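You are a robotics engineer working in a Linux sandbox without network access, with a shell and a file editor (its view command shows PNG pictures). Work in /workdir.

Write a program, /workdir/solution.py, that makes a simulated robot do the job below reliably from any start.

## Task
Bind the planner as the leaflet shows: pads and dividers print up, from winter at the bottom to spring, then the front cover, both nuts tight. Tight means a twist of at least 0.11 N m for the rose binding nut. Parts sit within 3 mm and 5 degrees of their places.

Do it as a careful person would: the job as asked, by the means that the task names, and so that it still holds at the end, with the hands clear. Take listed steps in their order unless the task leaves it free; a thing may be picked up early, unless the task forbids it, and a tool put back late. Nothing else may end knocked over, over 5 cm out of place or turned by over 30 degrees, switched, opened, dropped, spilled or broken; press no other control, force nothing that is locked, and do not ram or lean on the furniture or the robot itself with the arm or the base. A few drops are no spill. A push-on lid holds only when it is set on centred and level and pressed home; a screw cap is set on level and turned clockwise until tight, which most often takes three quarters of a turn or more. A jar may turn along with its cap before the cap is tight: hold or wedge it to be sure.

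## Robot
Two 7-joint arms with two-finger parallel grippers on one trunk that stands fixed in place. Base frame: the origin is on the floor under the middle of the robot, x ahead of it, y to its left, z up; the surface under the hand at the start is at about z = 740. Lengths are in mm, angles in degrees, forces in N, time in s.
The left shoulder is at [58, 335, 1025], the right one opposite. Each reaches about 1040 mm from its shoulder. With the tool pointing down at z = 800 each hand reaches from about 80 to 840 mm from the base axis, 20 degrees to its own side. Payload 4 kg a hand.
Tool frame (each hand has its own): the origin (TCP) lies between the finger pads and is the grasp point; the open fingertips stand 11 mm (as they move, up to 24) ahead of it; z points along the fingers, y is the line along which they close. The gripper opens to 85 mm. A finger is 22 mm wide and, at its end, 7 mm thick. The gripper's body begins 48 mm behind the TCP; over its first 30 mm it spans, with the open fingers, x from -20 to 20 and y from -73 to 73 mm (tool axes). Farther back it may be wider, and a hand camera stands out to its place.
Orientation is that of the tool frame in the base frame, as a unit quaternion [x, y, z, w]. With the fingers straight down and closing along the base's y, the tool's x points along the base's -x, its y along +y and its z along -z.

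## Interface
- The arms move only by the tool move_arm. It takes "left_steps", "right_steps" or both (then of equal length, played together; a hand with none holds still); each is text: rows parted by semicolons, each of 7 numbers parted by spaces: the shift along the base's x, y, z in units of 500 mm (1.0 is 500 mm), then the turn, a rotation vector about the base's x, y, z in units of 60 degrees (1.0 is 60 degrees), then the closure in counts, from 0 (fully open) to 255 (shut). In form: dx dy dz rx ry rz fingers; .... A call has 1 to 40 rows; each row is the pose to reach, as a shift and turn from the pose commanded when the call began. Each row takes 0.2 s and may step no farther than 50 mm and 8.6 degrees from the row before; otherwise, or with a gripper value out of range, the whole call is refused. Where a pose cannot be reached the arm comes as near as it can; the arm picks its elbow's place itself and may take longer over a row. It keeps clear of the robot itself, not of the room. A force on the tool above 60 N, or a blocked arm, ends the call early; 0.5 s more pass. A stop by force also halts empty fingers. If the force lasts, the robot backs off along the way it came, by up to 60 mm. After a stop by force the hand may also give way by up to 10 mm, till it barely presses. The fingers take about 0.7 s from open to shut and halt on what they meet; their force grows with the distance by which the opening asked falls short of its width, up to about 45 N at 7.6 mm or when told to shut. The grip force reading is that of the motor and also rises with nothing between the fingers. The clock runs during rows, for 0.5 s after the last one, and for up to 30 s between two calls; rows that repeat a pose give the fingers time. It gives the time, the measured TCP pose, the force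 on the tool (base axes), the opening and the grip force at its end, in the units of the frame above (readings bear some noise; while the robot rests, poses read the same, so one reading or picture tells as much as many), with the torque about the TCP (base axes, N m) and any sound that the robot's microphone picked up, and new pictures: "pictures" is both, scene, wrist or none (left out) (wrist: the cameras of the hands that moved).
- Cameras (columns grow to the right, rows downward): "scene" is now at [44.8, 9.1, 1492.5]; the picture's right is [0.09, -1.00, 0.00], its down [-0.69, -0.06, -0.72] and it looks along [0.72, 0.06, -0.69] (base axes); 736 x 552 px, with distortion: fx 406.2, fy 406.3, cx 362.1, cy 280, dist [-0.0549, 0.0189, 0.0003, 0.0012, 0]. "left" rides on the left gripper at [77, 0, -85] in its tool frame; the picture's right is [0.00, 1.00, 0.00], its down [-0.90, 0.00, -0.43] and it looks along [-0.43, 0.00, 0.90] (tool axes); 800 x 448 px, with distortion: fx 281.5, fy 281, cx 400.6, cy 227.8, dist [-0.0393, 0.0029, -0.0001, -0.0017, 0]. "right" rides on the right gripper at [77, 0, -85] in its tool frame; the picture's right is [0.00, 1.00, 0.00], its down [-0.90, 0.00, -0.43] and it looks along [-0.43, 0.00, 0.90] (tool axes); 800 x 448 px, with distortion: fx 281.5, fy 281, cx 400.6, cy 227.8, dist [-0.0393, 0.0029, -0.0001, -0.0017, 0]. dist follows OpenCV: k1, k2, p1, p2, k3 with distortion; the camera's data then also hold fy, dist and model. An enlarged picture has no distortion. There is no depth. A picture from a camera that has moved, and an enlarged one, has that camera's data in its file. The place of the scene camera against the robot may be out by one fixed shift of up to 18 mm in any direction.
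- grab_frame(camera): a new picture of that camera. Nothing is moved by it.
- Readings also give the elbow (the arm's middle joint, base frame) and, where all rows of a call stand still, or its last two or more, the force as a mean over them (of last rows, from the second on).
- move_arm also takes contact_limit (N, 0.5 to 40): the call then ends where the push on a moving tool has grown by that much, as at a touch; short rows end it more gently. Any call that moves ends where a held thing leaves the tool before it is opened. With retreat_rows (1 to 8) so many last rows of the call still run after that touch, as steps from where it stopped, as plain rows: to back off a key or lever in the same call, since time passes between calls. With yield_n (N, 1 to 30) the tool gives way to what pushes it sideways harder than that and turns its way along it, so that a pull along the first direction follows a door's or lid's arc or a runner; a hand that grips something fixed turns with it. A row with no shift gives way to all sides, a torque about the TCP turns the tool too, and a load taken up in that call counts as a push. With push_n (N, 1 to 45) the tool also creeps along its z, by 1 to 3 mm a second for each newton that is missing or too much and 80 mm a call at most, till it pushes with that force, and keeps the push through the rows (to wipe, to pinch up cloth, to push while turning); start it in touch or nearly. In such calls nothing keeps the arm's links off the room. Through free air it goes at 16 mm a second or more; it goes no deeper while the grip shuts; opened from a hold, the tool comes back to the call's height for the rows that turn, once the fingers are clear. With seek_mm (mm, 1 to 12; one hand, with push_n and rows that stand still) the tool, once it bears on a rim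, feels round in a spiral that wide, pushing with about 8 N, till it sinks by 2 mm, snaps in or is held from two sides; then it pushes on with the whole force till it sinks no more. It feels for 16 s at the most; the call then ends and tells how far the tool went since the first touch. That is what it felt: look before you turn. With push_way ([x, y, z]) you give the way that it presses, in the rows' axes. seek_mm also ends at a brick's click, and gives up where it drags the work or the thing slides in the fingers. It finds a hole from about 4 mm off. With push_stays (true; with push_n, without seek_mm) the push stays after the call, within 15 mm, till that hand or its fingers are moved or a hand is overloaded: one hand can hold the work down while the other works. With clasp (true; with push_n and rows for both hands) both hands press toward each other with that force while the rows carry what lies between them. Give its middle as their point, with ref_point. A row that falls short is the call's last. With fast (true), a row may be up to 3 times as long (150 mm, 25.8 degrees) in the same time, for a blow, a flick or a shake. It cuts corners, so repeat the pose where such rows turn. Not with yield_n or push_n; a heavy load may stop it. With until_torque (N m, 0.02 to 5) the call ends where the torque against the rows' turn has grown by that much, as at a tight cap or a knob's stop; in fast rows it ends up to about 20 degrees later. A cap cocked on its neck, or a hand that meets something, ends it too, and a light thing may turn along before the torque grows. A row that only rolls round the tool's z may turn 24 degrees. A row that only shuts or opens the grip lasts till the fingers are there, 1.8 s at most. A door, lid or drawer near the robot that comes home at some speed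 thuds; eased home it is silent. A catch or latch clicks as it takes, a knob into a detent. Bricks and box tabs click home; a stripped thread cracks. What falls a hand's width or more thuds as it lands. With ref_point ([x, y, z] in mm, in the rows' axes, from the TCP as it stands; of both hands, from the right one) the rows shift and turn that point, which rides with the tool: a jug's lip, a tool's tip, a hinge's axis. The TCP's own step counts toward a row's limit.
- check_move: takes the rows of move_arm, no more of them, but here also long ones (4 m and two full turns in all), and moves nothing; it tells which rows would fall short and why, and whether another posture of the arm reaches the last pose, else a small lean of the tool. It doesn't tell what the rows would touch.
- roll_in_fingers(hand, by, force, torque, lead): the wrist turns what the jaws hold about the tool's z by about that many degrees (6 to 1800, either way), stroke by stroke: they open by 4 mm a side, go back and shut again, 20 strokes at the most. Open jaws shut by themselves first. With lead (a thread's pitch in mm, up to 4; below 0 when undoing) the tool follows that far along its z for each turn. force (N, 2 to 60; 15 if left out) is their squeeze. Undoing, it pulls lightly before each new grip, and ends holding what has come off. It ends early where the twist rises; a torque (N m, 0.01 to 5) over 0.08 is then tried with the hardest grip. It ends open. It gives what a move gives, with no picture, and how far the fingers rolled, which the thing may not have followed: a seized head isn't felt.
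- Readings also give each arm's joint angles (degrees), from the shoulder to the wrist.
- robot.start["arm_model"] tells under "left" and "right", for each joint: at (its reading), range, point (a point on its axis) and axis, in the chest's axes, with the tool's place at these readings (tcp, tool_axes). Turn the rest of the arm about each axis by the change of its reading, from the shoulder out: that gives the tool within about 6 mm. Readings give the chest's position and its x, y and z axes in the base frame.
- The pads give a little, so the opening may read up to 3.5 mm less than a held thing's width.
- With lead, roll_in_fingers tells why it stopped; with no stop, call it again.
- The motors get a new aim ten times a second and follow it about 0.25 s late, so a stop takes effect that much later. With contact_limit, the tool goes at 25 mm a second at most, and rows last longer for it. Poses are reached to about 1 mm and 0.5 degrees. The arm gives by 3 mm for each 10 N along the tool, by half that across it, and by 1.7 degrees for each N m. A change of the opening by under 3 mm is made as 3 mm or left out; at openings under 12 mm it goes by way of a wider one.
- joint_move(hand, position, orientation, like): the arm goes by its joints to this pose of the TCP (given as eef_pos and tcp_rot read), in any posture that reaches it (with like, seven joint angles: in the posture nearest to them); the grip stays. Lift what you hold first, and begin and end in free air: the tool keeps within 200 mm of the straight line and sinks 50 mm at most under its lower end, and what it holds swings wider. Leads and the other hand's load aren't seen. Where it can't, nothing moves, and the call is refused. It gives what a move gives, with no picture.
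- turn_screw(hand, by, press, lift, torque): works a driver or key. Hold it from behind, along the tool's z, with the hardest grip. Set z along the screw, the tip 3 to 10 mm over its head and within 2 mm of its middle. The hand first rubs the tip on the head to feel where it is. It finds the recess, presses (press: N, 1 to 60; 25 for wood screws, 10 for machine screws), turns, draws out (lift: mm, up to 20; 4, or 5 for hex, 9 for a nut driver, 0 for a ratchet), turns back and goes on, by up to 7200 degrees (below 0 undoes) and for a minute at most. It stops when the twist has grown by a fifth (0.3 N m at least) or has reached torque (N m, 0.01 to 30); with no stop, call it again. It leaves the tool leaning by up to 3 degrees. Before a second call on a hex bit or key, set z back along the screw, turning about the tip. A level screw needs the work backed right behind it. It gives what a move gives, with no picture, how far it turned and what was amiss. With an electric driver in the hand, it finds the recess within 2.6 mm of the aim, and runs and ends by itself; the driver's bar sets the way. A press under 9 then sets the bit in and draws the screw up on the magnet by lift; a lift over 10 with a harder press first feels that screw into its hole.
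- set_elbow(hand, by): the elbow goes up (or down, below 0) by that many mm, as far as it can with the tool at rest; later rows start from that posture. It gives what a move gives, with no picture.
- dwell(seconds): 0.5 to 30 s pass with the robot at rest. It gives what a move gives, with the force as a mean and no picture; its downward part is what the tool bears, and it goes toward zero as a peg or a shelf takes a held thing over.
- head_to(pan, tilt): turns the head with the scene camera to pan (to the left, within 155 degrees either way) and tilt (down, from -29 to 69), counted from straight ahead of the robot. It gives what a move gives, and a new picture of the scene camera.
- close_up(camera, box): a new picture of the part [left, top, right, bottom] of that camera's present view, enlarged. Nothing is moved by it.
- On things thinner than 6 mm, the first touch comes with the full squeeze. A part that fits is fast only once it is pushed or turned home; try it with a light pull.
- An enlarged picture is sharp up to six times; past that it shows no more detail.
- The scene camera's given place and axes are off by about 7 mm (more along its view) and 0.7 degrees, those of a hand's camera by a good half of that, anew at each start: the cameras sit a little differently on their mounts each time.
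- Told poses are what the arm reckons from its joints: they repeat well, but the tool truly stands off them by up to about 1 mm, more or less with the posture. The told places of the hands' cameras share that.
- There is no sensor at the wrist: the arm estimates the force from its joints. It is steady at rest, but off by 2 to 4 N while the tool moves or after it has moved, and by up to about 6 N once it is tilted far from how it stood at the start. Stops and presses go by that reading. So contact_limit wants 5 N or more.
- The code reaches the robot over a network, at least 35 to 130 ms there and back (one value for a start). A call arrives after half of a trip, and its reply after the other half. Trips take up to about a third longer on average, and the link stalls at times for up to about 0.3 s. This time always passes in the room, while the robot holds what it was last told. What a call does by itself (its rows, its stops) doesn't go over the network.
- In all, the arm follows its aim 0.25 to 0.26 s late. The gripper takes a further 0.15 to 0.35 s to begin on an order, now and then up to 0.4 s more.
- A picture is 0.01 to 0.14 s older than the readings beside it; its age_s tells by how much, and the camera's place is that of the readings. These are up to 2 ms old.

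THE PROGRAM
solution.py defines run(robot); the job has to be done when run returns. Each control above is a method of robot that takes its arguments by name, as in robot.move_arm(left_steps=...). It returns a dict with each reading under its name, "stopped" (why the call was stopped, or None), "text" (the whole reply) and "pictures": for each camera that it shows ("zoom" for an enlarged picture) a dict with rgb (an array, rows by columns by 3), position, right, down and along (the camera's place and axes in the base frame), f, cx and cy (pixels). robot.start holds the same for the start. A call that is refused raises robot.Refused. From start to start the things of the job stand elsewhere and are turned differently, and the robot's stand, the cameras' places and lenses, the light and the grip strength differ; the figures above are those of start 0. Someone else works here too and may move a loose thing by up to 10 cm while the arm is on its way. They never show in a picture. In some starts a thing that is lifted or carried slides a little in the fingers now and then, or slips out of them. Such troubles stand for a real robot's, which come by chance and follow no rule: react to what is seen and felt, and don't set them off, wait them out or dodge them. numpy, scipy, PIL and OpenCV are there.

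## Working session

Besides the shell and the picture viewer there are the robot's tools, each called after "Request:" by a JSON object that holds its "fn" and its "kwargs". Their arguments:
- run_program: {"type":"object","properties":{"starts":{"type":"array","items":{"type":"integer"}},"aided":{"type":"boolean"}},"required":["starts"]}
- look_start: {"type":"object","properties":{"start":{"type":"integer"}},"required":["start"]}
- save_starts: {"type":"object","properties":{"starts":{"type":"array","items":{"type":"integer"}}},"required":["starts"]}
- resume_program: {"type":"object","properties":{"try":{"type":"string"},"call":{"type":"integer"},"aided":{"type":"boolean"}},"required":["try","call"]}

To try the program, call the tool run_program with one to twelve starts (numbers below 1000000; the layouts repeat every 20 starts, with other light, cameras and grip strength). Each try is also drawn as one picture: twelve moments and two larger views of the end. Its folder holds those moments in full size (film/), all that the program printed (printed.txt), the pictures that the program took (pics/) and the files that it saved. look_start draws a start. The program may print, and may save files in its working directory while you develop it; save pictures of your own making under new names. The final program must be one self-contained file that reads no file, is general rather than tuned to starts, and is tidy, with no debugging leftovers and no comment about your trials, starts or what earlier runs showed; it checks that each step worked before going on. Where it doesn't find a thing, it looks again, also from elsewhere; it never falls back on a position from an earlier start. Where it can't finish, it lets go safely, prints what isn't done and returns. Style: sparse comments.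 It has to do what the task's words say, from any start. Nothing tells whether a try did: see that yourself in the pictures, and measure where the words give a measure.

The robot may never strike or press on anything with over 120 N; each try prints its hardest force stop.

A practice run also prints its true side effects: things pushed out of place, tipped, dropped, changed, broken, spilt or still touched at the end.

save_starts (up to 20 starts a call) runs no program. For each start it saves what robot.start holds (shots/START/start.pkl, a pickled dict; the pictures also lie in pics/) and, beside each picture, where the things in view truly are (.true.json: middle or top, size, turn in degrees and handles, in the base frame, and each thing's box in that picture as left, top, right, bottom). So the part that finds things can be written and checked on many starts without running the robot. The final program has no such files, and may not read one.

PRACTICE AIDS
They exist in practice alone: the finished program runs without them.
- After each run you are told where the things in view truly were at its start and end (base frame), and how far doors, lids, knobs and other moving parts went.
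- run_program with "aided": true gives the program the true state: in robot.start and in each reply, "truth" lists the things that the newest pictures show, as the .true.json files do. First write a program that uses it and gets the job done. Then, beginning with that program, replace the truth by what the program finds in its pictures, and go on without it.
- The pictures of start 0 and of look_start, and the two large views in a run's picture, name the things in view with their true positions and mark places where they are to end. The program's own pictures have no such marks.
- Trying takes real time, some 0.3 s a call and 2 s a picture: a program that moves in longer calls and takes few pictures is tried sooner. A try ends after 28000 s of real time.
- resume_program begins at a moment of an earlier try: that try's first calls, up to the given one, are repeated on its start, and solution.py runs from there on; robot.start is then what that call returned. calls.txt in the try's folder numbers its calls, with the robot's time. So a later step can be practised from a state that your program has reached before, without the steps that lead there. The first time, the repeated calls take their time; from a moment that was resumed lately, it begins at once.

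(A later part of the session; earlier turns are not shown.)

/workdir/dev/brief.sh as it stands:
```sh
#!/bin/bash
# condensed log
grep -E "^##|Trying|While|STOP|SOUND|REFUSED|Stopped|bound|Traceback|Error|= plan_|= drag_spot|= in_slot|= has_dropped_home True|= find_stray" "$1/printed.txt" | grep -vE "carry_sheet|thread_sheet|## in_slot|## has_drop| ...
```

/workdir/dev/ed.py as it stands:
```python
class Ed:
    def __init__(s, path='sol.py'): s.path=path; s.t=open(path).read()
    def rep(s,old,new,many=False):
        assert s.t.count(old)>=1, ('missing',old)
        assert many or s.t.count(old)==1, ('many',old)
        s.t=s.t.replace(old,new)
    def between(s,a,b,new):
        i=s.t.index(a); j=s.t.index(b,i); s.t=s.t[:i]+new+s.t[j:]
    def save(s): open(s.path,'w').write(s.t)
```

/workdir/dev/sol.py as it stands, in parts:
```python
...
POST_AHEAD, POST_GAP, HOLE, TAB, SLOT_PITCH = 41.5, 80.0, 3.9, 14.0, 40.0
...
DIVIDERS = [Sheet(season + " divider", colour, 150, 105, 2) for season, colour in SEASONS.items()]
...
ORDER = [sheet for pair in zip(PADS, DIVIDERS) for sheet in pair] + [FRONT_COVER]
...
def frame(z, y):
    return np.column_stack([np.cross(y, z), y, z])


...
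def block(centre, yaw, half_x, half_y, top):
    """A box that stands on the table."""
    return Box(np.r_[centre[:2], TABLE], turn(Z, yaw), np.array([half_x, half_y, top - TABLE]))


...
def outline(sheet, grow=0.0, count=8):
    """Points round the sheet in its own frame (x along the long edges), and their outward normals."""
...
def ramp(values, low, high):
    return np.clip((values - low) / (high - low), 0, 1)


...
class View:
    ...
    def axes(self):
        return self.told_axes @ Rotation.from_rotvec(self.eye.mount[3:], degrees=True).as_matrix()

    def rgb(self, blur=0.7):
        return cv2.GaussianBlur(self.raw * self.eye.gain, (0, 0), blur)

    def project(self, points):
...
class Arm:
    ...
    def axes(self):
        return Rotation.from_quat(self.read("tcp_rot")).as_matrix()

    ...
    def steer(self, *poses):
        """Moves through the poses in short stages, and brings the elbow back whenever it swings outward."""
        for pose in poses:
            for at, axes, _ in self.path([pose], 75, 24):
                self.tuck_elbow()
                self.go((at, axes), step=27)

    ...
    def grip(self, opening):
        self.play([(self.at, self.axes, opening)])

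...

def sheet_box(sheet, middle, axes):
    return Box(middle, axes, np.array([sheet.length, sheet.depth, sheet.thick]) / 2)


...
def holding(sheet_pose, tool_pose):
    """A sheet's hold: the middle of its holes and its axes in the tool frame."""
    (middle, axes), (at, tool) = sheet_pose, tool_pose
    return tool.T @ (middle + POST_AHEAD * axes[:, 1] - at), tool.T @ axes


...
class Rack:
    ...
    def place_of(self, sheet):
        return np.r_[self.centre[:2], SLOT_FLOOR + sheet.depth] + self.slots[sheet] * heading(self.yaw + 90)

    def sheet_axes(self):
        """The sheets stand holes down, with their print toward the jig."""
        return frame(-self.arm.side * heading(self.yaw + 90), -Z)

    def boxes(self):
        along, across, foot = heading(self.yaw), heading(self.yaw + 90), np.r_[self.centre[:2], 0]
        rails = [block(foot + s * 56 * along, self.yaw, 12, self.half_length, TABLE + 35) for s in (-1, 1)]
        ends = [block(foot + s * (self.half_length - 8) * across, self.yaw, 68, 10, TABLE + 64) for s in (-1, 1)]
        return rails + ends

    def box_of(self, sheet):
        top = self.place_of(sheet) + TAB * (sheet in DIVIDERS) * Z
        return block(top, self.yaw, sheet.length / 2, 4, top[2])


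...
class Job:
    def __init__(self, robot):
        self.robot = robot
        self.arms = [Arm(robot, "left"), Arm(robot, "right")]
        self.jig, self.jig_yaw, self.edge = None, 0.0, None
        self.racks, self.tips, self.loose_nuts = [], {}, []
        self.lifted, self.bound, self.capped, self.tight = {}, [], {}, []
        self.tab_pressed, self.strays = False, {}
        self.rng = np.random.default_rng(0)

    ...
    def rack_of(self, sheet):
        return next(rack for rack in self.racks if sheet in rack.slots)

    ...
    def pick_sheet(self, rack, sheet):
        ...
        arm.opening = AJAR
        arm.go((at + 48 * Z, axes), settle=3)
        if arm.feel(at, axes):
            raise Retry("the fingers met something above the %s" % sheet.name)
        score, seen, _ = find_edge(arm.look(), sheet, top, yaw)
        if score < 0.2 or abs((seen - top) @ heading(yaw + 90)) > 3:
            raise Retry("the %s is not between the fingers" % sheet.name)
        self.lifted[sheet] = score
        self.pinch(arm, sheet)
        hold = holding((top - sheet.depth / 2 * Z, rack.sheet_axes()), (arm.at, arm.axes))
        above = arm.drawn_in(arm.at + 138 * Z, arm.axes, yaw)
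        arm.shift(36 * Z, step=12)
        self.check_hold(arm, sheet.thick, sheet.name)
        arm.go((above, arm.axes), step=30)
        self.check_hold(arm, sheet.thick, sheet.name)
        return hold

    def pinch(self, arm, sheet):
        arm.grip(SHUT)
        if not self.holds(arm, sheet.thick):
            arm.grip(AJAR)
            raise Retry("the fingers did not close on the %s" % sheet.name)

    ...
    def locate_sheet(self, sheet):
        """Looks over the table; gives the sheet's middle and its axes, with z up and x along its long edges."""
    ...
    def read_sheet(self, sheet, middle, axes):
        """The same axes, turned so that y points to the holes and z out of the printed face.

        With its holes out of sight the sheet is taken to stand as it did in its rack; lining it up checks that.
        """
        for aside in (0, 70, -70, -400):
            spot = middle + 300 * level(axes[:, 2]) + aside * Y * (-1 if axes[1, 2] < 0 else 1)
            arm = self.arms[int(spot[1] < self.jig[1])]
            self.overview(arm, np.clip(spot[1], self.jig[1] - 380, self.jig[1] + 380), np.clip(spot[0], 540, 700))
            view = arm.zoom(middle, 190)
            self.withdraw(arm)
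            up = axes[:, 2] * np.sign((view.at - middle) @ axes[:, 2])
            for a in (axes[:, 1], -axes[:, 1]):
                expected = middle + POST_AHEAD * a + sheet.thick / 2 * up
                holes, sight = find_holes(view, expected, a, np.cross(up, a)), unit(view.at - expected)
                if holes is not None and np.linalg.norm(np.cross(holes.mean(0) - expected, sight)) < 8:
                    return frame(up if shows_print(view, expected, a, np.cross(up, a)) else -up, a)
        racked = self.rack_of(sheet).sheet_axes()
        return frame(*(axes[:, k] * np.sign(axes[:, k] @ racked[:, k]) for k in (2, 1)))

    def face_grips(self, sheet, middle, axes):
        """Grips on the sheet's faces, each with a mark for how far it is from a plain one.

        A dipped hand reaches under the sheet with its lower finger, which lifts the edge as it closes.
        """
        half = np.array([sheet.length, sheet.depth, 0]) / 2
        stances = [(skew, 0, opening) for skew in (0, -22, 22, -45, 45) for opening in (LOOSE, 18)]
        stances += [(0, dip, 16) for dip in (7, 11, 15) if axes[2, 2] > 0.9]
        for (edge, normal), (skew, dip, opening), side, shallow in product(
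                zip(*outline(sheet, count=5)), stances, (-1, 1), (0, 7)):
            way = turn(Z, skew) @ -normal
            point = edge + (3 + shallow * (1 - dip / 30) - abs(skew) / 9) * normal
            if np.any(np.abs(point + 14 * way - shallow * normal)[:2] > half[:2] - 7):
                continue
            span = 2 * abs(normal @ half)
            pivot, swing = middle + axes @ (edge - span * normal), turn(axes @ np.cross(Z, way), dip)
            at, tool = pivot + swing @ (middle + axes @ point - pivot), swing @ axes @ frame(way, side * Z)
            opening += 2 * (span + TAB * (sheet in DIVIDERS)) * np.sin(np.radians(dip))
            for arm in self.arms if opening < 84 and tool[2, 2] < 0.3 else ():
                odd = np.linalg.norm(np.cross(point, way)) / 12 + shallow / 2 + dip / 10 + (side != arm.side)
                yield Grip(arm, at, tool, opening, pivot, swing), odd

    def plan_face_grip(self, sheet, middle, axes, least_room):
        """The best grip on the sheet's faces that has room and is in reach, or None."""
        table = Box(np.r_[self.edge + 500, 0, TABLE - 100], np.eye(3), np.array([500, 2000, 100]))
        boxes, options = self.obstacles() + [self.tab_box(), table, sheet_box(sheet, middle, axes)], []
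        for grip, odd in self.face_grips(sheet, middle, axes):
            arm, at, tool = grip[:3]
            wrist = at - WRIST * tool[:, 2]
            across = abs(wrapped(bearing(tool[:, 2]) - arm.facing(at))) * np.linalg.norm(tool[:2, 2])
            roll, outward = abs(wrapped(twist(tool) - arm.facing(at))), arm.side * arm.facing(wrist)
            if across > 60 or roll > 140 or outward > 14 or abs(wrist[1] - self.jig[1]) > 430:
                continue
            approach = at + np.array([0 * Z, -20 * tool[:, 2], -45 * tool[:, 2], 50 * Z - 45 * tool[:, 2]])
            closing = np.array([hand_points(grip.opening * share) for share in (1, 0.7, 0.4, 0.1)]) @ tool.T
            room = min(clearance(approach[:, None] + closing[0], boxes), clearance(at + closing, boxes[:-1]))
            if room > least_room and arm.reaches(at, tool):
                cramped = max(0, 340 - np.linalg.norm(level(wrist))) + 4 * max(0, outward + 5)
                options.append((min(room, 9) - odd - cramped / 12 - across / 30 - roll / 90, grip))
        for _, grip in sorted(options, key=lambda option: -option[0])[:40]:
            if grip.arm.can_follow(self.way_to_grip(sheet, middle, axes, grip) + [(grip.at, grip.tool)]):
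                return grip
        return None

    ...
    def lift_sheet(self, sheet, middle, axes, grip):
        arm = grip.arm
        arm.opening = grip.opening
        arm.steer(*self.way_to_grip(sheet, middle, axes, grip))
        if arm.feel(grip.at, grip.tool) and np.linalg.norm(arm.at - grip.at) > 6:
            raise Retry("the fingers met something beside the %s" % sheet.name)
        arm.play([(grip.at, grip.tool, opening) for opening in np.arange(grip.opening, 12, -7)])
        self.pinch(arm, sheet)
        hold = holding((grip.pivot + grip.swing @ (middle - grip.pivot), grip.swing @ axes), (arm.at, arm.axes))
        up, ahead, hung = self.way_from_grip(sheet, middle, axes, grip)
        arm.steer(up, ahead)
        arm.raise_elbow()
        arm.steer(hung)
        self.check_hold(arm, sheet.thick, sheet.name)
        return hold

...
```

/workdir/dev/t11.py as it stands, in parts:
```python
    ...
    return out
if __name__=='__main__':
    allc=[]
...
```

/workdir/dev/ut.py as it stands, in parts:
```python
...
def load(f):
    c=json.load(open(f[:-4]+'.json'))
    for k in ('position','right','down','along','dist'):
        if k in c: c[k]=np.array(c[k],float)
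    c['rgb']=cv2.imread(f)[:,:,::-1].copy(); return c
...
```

View /workdir/v/a.png

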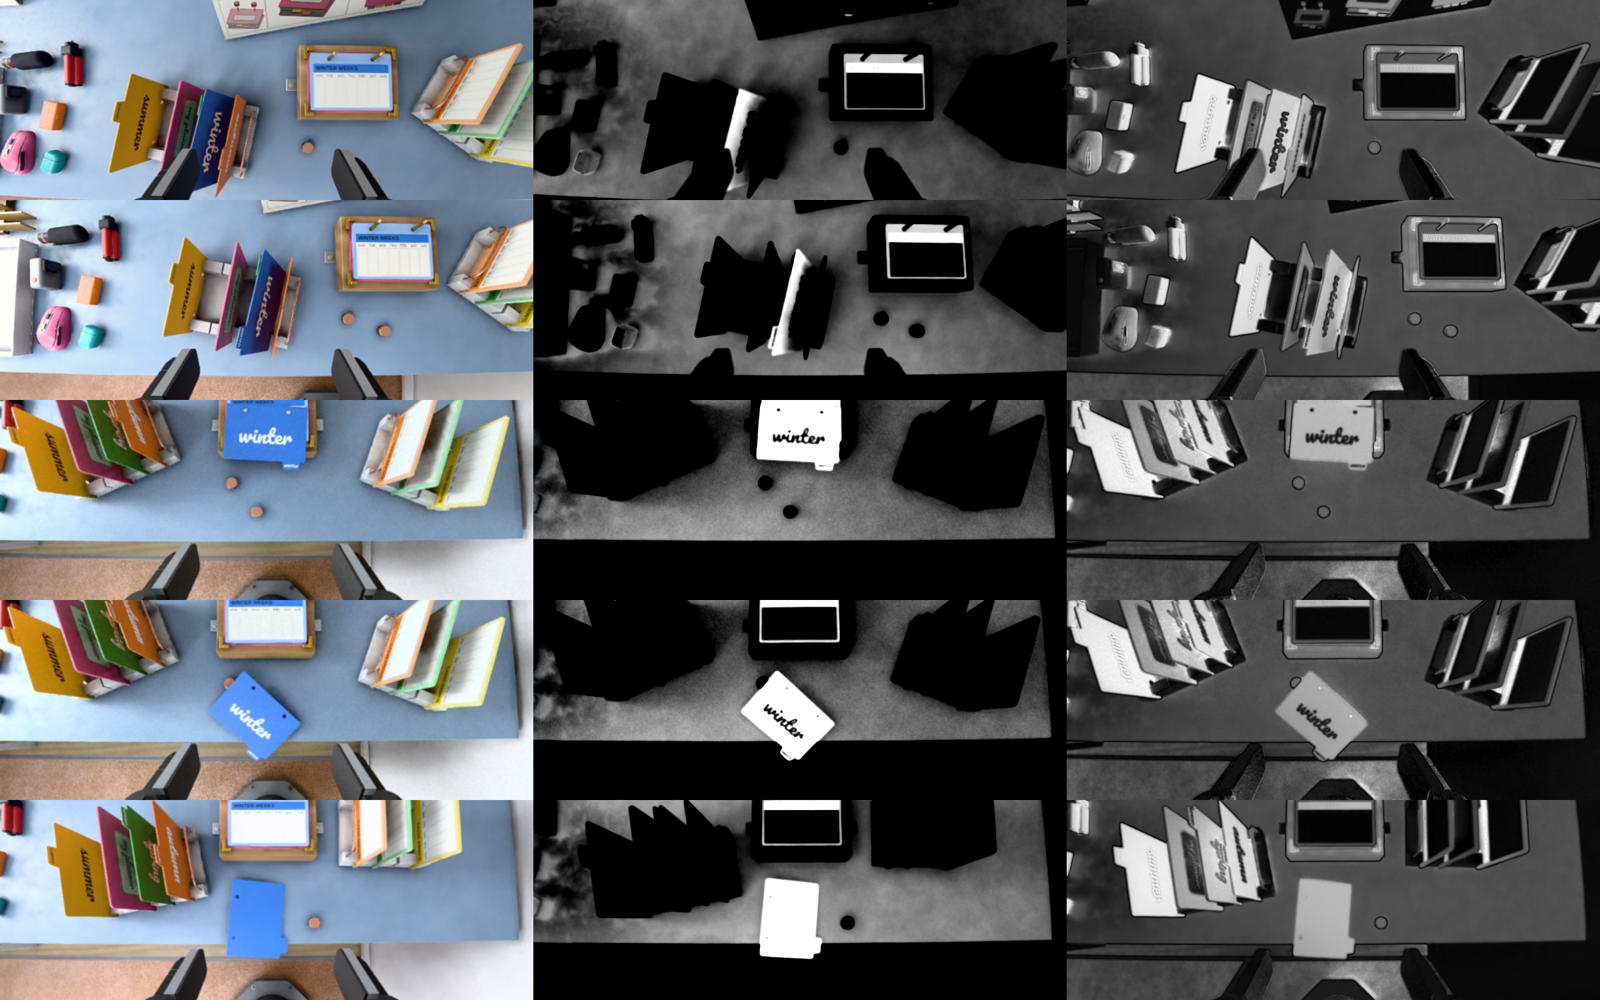

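```bash
cd /workdir/dev; cp sol.py sol_v5.py; python3 - <<'E'
from ed import Ed
e=Ed()
e.rep('''-0.1, 0))
        for box in ignored:''','''-0.1, 0))
        else:
            colour = ramp(rgb[..., 2] / (rgb.min(2) + 0.03), 1.6, 2.1) * (rgb[..., 2] > 1.1 * rgb[..., :2].max(2))
        for box in ignored:''')
e.save()
E
cat > t12.py <<'E'
import pickle, logs, sol, sys, numpy as np, time, cv2
from sol import *
from PIL import Image
np.set_printoptions(precision=2, suppress=True, linewidth=200)
def prepare(c):
    job=c['job']; sheet=c['sheet']; i=ORDER.index(sheet)
    job.bound=ORDER[:i]; job.lifted={s:1 for s in ORDER[:i+1]}; job.strays={}; job.loose_nuts=[]; job.rng=np.random.default_rng(0)
    views=[logs.load(p,c['eyes'][n]) for p,n in c['pics']]
    it=iter(views*2); job.overview=lambda *a: next(it); job.withdraw=lambda a: None
    return job,sheet,views
if __name__=='__main__':
    C=pickle.load(open(sys.argv[1],'rb'))
    fs=sol.find_stray
    def f(*a):
        r=fs(*a); print('   stray %.2f'%r[0],r[1],'x',r[2][:,0],'z',r[2][:,2]); return r
    sol.find_stray=f
    for k in map(int,sys.argv[2:]):
        c=C[k]; job,sheet,views=prepare(c); t=time.time()
        print(k,sheet.name,c['truth'],c['line'])
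        try: m,ax=job.locate_sheet(sheet)
        except Stuck as e: print(e); continue
        ims=[]
        for v in views:
            im=(v.raw*255).astype(np.uint8).copy()
            pts=v.project(m+np.array([[-1,-1,0],[1,-1,0],[1,1,0],[-1,1,0]])*(sheet.length/2,sheet.depth/2,0)@ax.T)
            cv2.polylines(im,[pts.astype(np.int32)],True,(255,0,0),1)
            u,w=np.clip(v.project(m).astype(int),130,(670,318)); ims.append(im[w-130:w+130,u-130:u+130])
        Image.fromarray(np.vstack([np.hstack(ims[i:i+6]) for i in range(0,len(ims),6)])).save('/workdir/v/a.png')
E
python3 t12.py c20.pkl 21 22 42 58 20
```

```text
21 winter divider ([722.0, 24.0, 784.0], -93.0, 0) ## located t=165 [726.58  23.36 783.49] tilt 1 yaw 86 nuts [array([641
   stray 0.81 [726.86  23.52 783.8 ] x [0.06 1.   0.  ] z [-0.02  0.    1.  ]
22 winter divider ([569.0, 47.0, 752.0], -132.0, 15) ## located t=242 [573.48  42.17 753.85] tilt 13 yaw 47 nuts [array([64
   stray 0.60 [573.51  42.67 754.49] x [-0.67 -0.73 -0.14] z [-0.23  0.03  0.97]
42 winter divider ([575.0, 37.0, 750.0], 175.0, 171) ## located t=143 [578.32  46.33 750.71] tilt 8 yaw 175 nuts [array([56
   stray 0.76 [579.    45.35 750.15] x [-1.    0.08  0.01] z [ 0.   -0.14  0.99]
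58 winter divider ([727.0, -31.0, 784.0], -83.0, 0) ## located t=164 [733.42 -30.74 782.54] tilt 2 yaw 97 nuts [array([668
   stray 0.78 [733.23 -30.93 783.68] x [ 0.12 -0.99  0.01] z [-0.03  0.01  1.  ]
20 winter divider None Stopped: the winter divider is not on the table
   stray 0.22 [662.65 303.46 861.25] x [ 0.99 -0.14 -0.07] z [0.12 0.42 0.9 ]
   stray 0.17 [661.75 319.21 847.32] x [-0.95  0.32 -0.03] z [0.29 0.9  0.32]
   stray 0.29 [659.27 306.56 817.97] x [-0.97  0.23 -0.  ] z [-0.22 -0.93  0.31]
```

View /workdir/v/a.png

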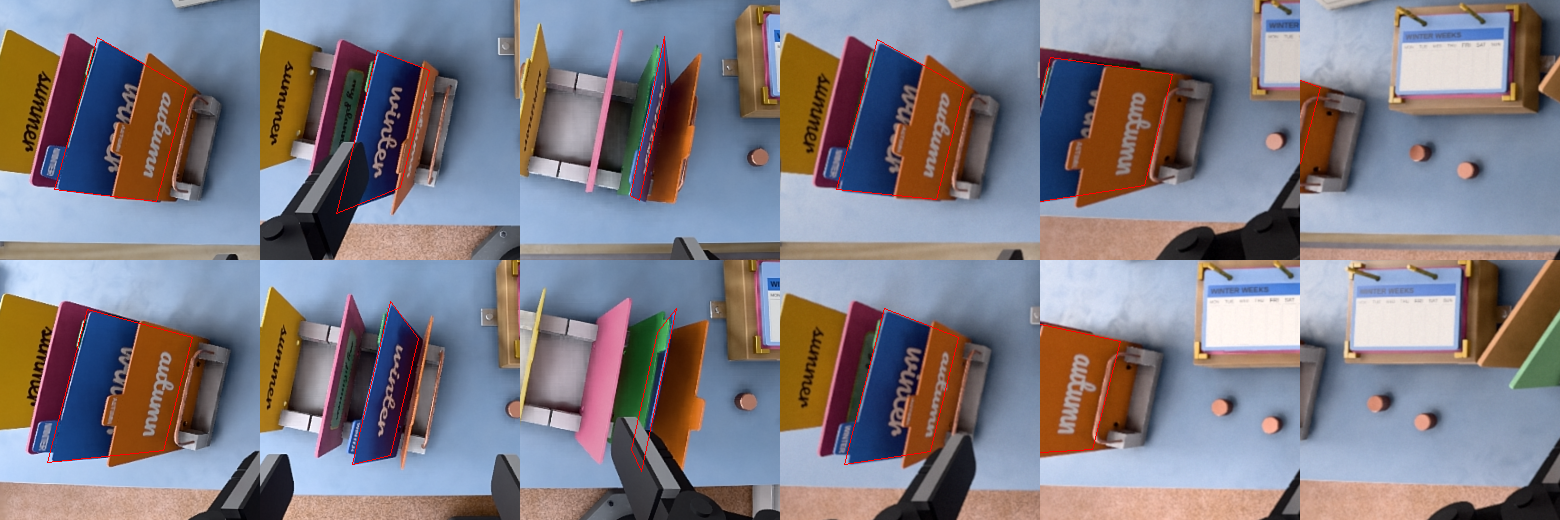

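```bash
cd /workdir/dev; cat > t13.py <<'E'
from t12 import *
C=pickle.load(open('c20.pkl','rb'))
job,sheet,views=prepare(C[20])
for a in job.arms: a.shoulder=np.array([58,335*a.side,1025.]); a.can_follow=lambda p:True
m,ax=job.locate_sheet(sheet)
for room in (3,-4,-8):
    g=job.plan_face_grip(sheet,m,ax,room)
    print(room, g and (g.arm.name,g.at,g.tool[:,2],g.tool[:,1],g.opening))
r=job.rack_of(sheet); print(r.centre,r.yaw,{s.name:r.place_of(s) for s in r.slots})
E
python3 t13.py; (cat sol.py dbg.py e10.py; echo 'SEED, COUNT, PLAN, LIMIT = 2, 2, {1: 3}, 700; OVER, ROWS, DROPS, NUTS = 0.5, (0, 7), 6, False') > ../solution.py
```

```text
3 None
-4 ('left', array([663.25, 323.37, 870.71]), array([-0.07, -0.3 , -0.95]), array([-0.22, -0.93,  0.31]), np.float64(34.0))
-8 ('left', array([663.25, 323.37, 870.71]), array([-0.07, -0.3 , -0.95]), array([-0.22, -0.93,  0.31]), np.float64(34.0))
[669.12 358.99 861.  ] -12 {'winter divider': array([677.43, 398.12, 853.  ]), 'autumn divider': array([652.48, 280.74, 853.  ]), 'summer divider': array([685.75, 437.24, 853.  ]), 'spring divider': array([660.8 , 319.86, 853.  ]), 'front cover': array([669.12, 358.99, 861.  ])}
```

Request:
{"fn": "run_program", "kwargs": {"starts": [14], "aided": true}}

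```text
start 14: the program ran to its end; ended at 632 s after 392 calls; force stops 0; side effects: none; picture: runs/021_start14/film.png
truly, at the start (base frame, mm): blue page pad middle [706.0, -198.0, 800.0], turned -34.0 degrees; blue tab divider middle [680.0, 398.0, 807.0], turned 169.0 degrees; orange page pad middle [751.0, -132.0, 800.0], turned -34.0 degrees; orange tab divider middle [657.0, 280.0, 807.0], turned 169.0 degrees; yellow page pad middle [683.0, -231.0, 800.0], turned -34.0 degrees; yellow tab divider middle [688.0, 437.0, 807.0], turned 169.0 degrees; green page pad middle [728.0, -165.0, 800.0], turned -34.0 degrees; green tab divider middle [664.0, 319.0, 807.0], turned 169.0 degrees; planner front cover middle [672.0, 358.0, 804.0], turned 169.0 degrees; rose binding nut middle [640.0, 144.0, 746.0], turned -101.0 degrees; rose binding nut middle [614.0, 71.0, 746.0], turned -127.0 degrees; pad rack middle [717.0, -181.0, 771.0], turned -124.0 degrees; teal earbud case middle [605.0, 660.0, 752.0], turned -20.0 degrees
truly, at the end (base frame, mm): blue page pad middle [766.0, 69.0, 780.0], turned -90.0 degrees; blue tab divider middle [661.0, 312.0, 826.0], turned 167.0 degrees; orange page pad middle [751.0, -132.0, 800.0], turned -34.0 degrees; orange tab divider middle [656.0, 278.0, 808.0], turned 168.0 degrees; yellow page pad middle [683.0, -231.0, 800.0], turned -34.0 degrees; yellow tab divider middle [689.0, 436.0, 807.0], turned 168.0 degrees; green page pad middle [728.0, -165.0, 800.0], turned -34.0 degrees; green tab divider middle [666.0, 319.0, 808.0], turned 168.0 degrees; planner front cover middle [673.0, 357.0, 804.0], turned 168.0 degrees; rose binding nut middle [640.0, 144.0, 746.0], turned -101.0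 degrees; rose binding nut middle [614.0, 71.0, 746.0], turned -127.0 degrees; tab rack middle [673.0, 357.0, 771.0], turned -102.0 degrees; pad rack middle [717.0, -181.0, 771.0], turned -124.0 degrees; planner back cover middle [765.0, 69.0, 796.0], turned -90.0 degrees
```

```bash
cd /workdir; dev/brief.sh runs/021_start14 230 | grep -vE "in_slot False|dropped on purpose|hand_over" | sed -E 's/ nuts .*TRUTH/ T/; s/np.float64//g' | cut -c1-170
```

```text
## survey ()
## bind (winter pad)
## bind (winter divider)
## DROP winter divider row 3 at [655.59 288.83 993.9 ]
 SOUND heard: thud
## bind (winter divider)
 = find_stray (0.21, [655.73 285.83 820.99], [[-0.98 -0.02 0.19] [ 0.19 -0.13 0.97] [ 0.01 0.99 0.13]])
 = find_stray (0.21, [655.53 285.72 821.02], [[-0.98 -0.03 0.2 ] [ 0.2 -0.13 0.97] [ 0. 0.99 0.14]])
 = find_stray (0.52, [655.02 285.93 820.27], [[-0.98 -0.03 0.19] [ 0.19 -0.13 0.97] [ 0. 0.99 0.14]])
## located t=164 [654.99 285.79 820.25] tilt 82 yaw 169 T [([655.0, 284.0, 827.0], 169.0, 97), ([640.0, 144.0, 746.0], -101.0, 0), ([614.0, 71.0, 746.0], -127.0, 0)]
 = plan_face_grip left at [653.53 278.33 875.23] z [ 0.03 0.13 -0.99] y [-0.19 -0.97 -0.14] open 18 dip 0
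Trying again: the fingers did not close on the winter divider
## bind (winter divider)
 = find_stray (0.20, [655.02 284.63 818.32], [[ 0.98 0.03 0.2 ] [-0.2 0.12 0.97] [ 0.01 -0.99 0.12]])
 = find_stray (0.19, [654.82 286.13 823.67], [[-0.98 -0.01 0.2 ] [ 0.21 -0.12 0.97] [ 0.01 0.99 0.12]])
 = find_stray (0.50, [654.75 285.39 821.25], [[ 0.98 0.03 0.2 ] [-0.2 0.11 0.97] [ 0.01 -0.99 0.12]])
## located t=266 [654.73 285.28 821.23] tilt 83 yaw 168 T [([655.0, 284.0, 827.0], 168.0, 96), ([640.0, 144.0, 746.0], -101.0, 0), ([614.0, 71.0, 746.0], -127.0, 0)]
 = plan_face_grip left at [653.09 278.93 876.35] z [ 0.03 0.11 -0.99] y [-0.2 -0.97 -0.12] open 18 dip 0
Trying again: the fingers did not close on the winter divider
## bind (winter divider)
 = find_stray (0.18, [654.61 283.83 819.05], [[ 0.98 0.03 0.19] [-0.19 0.09 0.98] [ 0.01 -1. 0.09]])
 = find_stray (0.18, [654.55 284.19 820.1 ], [[ 0.98 -0.04 -0.2 ] [-0.2 -0.09 -0.98] [ 0.02 1. -0.1 ]])
 = find_stray (0.47, [654.63 284.31 820.8 ], [[-0.98 -0.02 0.2 ] [ 0.2 -0.09 0.97] [-0.01 1. 0.09]])
## located t=363 [654.61 284.22 820.79] tilt 85 yaw 168 T [([655.0, 283.0, 827.0], 168.0, 94), ([640.0, 144.0, 746.0], -101.0, 0), ([614.0, 71.0, 746.0], -127.0, 0)]
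 = plan_face_grip left at [653.26 279.12 876.04] z [ 0.02 0.09 -1. ] y [-0.2 -0.97 -0.09] open 18 dip 0
Trying again: the fingers did not close on the winter divider
## bind (winter divider)
 = find_stray (0.24, [663.35 304.15 862.26], [[-0.99 -0.03 0.1 ] [ 0.1 -0.35 0.93] [ 0.01 0.94 0.35]])
 = find_stray (0.16, [663.03 319.43 848.91], [[ 0.98 0.05 0.2 ] [-0.2 0.3 0.93] [-0.01 -0.95 0.3 ]])
 = find_stray (0.32, [659.99 306.37 815.73], [[-0.98 -0.08 -0.21] [ 0.22 -0.32 -0.92] [ 0.01 -0.95 0.33]])
## located t=460 [660.06 306.68 815.62] tilt 71 yaw 167 T [([660.0, 307.0, 824.0], 167.0, 69), ([640.0, 144.0, 746.0], -101.0, 0), ([614.0, 71.0, 746.0], -127.0, 0)]
 = plan_face_grip left at [664.37 324.29 868.08] z [-0.08 -0.32 -0.95] y [-0.21 -0.92 0.33] open 34 dip 0
Trying again: the fingers did not close on the winter divider
## bind (winter divider)
 = find_stray (0.22, [665.58 341.41 826.34], [[-0.98 0.01 -0.19] [ 0.17 0.47 -0.86] [ 0.08 -0.88 -0.47]])
 = find_stray (0.16, [666.3 328.79 839.68], [[-0.99 -0.12 0.1 ] [ 0.14 -0.95 0.27] [ 0.06 0.28 0.96]])
 = find_stray (0.31, [660.64 308.56 816.6 ], [[-0.97 -0.07 -0.23] [ 0.24 -0.26 -0.94] [ 0.01 -0.96 0.27]])
## located t=570 [660.7 308.81 816.53] tilt 74 yaw 166 T [([661.0, 309.0, 825.0], 166.0, 73), ([640.0, 144.0, 746.0], -101.0, 0), ([614.0, 71.0, 746.0], -127.0, 0)]
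 = plan_face_grip left at [664.74 323.13 870. ] z [-0.07 -0.26 -0.96] y [-0.23 -0.94 0.27] open 18 dip 0
Trying again: the fingers did not close on the winter divider
Stopped: the fingers did not close on the winter divider
```

```bash
cd /workdir; grep -B2 "Trying again: the fingers did not" runs/021_start14/printed.txt | grep -vE "Trying|--" | sed -E 's/ q\[[^]]*\]//; s/ T\[[^]]*\]//' | cut -c1-120 | awk 'NR%2==1'; grep -n "box_of\|TAB\b" dev/sol.py
```

```text
125 t=214.3 move l p[653.5 276.5 875.5] e298 F[-1.  -2.2 -0.1] w4.8 g44 
188 t=311.6 move l p[653.6 277.6 876.8] e308 F[-0.7 -1.6 -1. ] w4.8 g44 
251 t=408.5 move l p[653.1 277.9 876.1] e320 F[-0.6 -3.7 -0.3] w4.4 g44 
319 t=516.1 move l p[665.3 326.7 868.4] e409 F[-1.4  3.6 -0.4] w8.3 g44 
388 t=626.4 move l p[665.3 325.2 871. ] e384 F[ 0.1  2.7 -1.3] w6.8 g43 
18:POST_AHEAD, POST_GAP, HOLE, TAB, SLOT_PITCH = 41.5, 80.0, 3.9, 14.0, 40.0
770:    def box_of(self, sheet):
771:        top = self.place_of(sheet) + TAB * (sheet in DIVIDERS) * Z
848:            boxes += rack.boxes() + [rack.box_of(sheet) for sheet in rack.slots if sheet not in self.lifted]
1168:        twins = [rack.box_of(other) for rack in self.racks for other in rack.slots
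1233:            opening += 2 * (span + TAB * (sheet in DIVIDERS)) * np.sin(np.radians(dip))
```

```bash
cd /workdir/dev; python3 - <<'E'
from ed import Ed
e=Ed()
e.rep('''    def box_of(self, sheet):
        top = self.place_of(sheet) + TAB * (sheet in DIVIDERS) * Z
        return block(top, self.yaw, sheet.length / 2, 4, top[2])
''','''    def as_racked(self, axes):
        """A sheet's axes, flipped to be nearest to those it had in the rack."""
        return frame(*(axes[:, k] * np.copysign(1, axes[:, k] @ self.sheet_axes()[:, k]) for k in (2, 1)))

    def boxes_of(self, sheet):
        top = self.place_of(sheet)
        tabs = [top - sheet.depth / 2 * Z + self.sheet_axes() @ tab for tab in tabs_of(sheet)]
        return [block(top, self.yaw, sheet.length / 2, 4, top[2])] + [block(t, self.yaw, 17, 4, t[2]) for t in tabs]
''')
e.rep('''def sheet_box(''','''def tabs_of(sheet):
    """The middle of the tab's outer edge in the sheet's own frame, if it has a tab."""
    return [np.array([55 - 36.7 * k, -sheet.depth / 2 - TAB, 0]) for k in range(4) if DIVIDERS[k] == sheet]


def sheet_box(''')
e.rep('''            boxes += rack.boxes() + [rack.box_of(sheet) for sheet in rack.slots if sheet not in self.lifted]
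''','''            boxes += sum((rack.boxes_of(sheet) for sheet in rack.slots if sheet not in self.lifted), rack.boxes())
''')
e.rep('''        twins = [rack.box_of(other) for rack in self.racks for other in rack.slots
''','''        twins = [box for rack in self.racks for other in rack.slots for box in rack.boxes_of(other)
''')
e.rep('''        racked = self.rack_of(sheet).sheet_axes()
        return frame(*(axes[:, k] * np.sign(axes[:, k] @ racked[:, k]) for k in (2, 1)))
''','''        return self.rack_of(sheet).as_racked(axes)
''')
e.rep('''        for (edge, normal), (skew, dip, opening), side, shallow in product(
                zip(*outline(sheet, count=5)), stances, (-1, 1), (0, 7)):
''','''        edges, depths = list(zip(*outline(sheet, count=5))), (0, 7)
        if axes[2, 2] < 0.6:
            racked = axes.T @ self.rack_of(sheet).as_racked(axes)
            edges, depths = edges + [(racked @ tab, -racked[:, 1]) for tab in tabs_of(sheet)], (0, 7, 11)
        for (edge, normal), (skew, dip, opening), side, shallow in product(edges, stances, (-1, 1), depths):
''')
e.rep('''            if np.any(np.abs(point + 14 * way - shallow * normal)[:2] > half[:2] - 7):
''','''            if (np.abs(point + 14 * way) - half) @ np.abs(np.cross(Z, normal)) > -7:
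''')
e.rep('''                options.append((min(room, 9) - odd - cramped''','''                odd += 6 * sum(np.linalg.norm(at - tried) < 20 for tried in self.missed)
                options.append((min(room, 9) - odd - cramped''')
e.rep('''        self.tab_pressed, self.strays = False, {}
''','''        self.tab_pressed, self.strays, self.missed = False, {}, []
''')
e.rep('''        arm.opening = grip.opening
        arm.steer(''','''        arm.opening = grip.opening
        self.missed.append(grip.at)
        arm.steer(''')
e.rep('''        self.pinch(arm, sheet)
        hold = holding((grip.pivot''','''        self.pinch(arm, sheet)
        self.missed = []
        hold = holding((grip.pivot''')
e.save()
E
python3 t13.py; (cat sol.py dbg.py e10.py; echo 'SEED, COUNT, PLAN, LIMIT = 2, 2, {1: 3}, 700; OVER, ROWS, DROPS, NUTS = 0.5, (0, 7), 6, False') > ../solution.py
```

```text
Traceback (most recent call last):
  File "/workdir/dev/t13.py", line 7, in <module>
    g=job.plan_face_grip(sheet,m,ax,room)
  File "/workdir/dev/sol.py", line 1266, in plan_face_grip
    odd += 6 * sum(np.linalg.norm(at - tried) < 20 for tried in self.missed)
                                                                ^^^^^^^^^^^
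AttributeError: 'Job' object has no attribute 'missed'
```

Request:
{"fn": "run_program", "kwargs": {"starts": [14], "aided": true}}

```text
start 14: the program ran to its end; ended at 330 s after 206 calls; force stops 0; side effects: none; picture: runs/022_start14/film.png
truly, at the start (base frame, mm): blue page pad middle [706.0, -198.0, 800.0], turned -34.0 degrees; blue tab divider middle [680.0, 398.0, 807.0], turned 169.0 degrees; orange page pad middle [751.0, -132.0, 800.0], turned -34.0 degrees; orange tab divider middle [657.0, 280.0, 807.0], turned 169.0 degrees; yellow page pad middle [683.0, -231.0, 800.0], turned -34.0 degrees; yellow tab divider middle [688.0, 437.0, 807.0], turned 169.0 degrees; green page pad middle [728.0, -165.0, 800.0], turned -34.0 degrees; green tab divider middle [664.0, 319.0, 807.0], turned 169.0 degrees; planner front cover middle [672.0, 358.0, 804.0], turned 169.0 degrees; rose binding nut middle [640.0, 144.0, 746.0], turned -101.0 degrees; rose binding nut middle [614.0, 71.0, 746.0], turned -127.0 degrees; pad rack middle [717.0, -181.0, 771.0], turned -124.0 degrees; teal earbud case middle [605.0, 660.0, 752.0], turned -20.0 degrees
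truly, at the end (base frame, mm): blue page pad middle [764.0, 69.0, 780.0], turned -90.0 degrees; blue tab divider middle [757.0, 70.0, 784.0], turned -90.0 degrees; orange page pad middle [751.0, -132.0, 800.0], turned -34.0 degrees; orange tab divider middle [657.0, 280.0, 807.0], turned 168.0 degrees; yellow page pad middle [683.0, -231.0, 800.0], turned -34.0 degrees; yellow tab divider middle [688.0, 437.0, 807.0], turned 169.0 degrees; green page pad middle [728.0, -165.0, 800.0], turned -34.0 degrees; green tab divider middle [664.0, 319.0, 807.0], turned 169.0 degrees; planner front cover middle [672.0, 359.0, 804.0], turned 169.0 degrees; rose binding nut middle [640.0, 144.0, 746.0], turned -101.0 degrees; rose binding nut middle [614.0, 71.0, 746.0], turned -127.0 degrees; tab rack middle [672.0, 359.0, 771.0], turned -101.0 degrees; pad rack middle [717.0, -181.0, 771.0], turned -124.0 degrees; planner back cover middle [765.0, 70.0, 796.0], turned -90.0 degrees
```

```bash
cd /workdir; dev/brief.sh runs/022_start14 230 | grep -E "located|plan_|Trying|hand_over" | sed -E 's/ nuts .*TRUTH/ T/' | cut -c1-150; sed -i 's/job.strays={};/job.strays={}; job.missed=[];/' dev/t12.py; cat dev/sol.py dev/dbg.py > solution.py; df -h /workdir | tail -1
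```

```text
Trying again: dropped on purpose
## located t=162 [665.47 304.83 816.29] tilt 71 yaw 166 T [([666.0, 305.0, 824.0], 166.0, 69), ([640.0, 144.0, 746.0], -101.0, 0), ([614.0, 71.0, 746.
 = plan_face_grip left at [616.67 340.01 881.38] z [-0.07 -0.31 -0.95] y [-0.24 -0.92 0.32] open 18 dip 0
## hand_over (winter divider, left, ([ 54.57 -0.23 112.78], [[-1. -0. -0.] [-0. 0. 1.] [-0. 1. -0.]]))
## hand_over (winter divider, right, ([-41.5 0. 78. ], [[ 0. -1. 0.] [ 0. 0. -1.] [ 1. 0. 0.]]))
/dev/vda        252G  2.2G   79G   3% /
```

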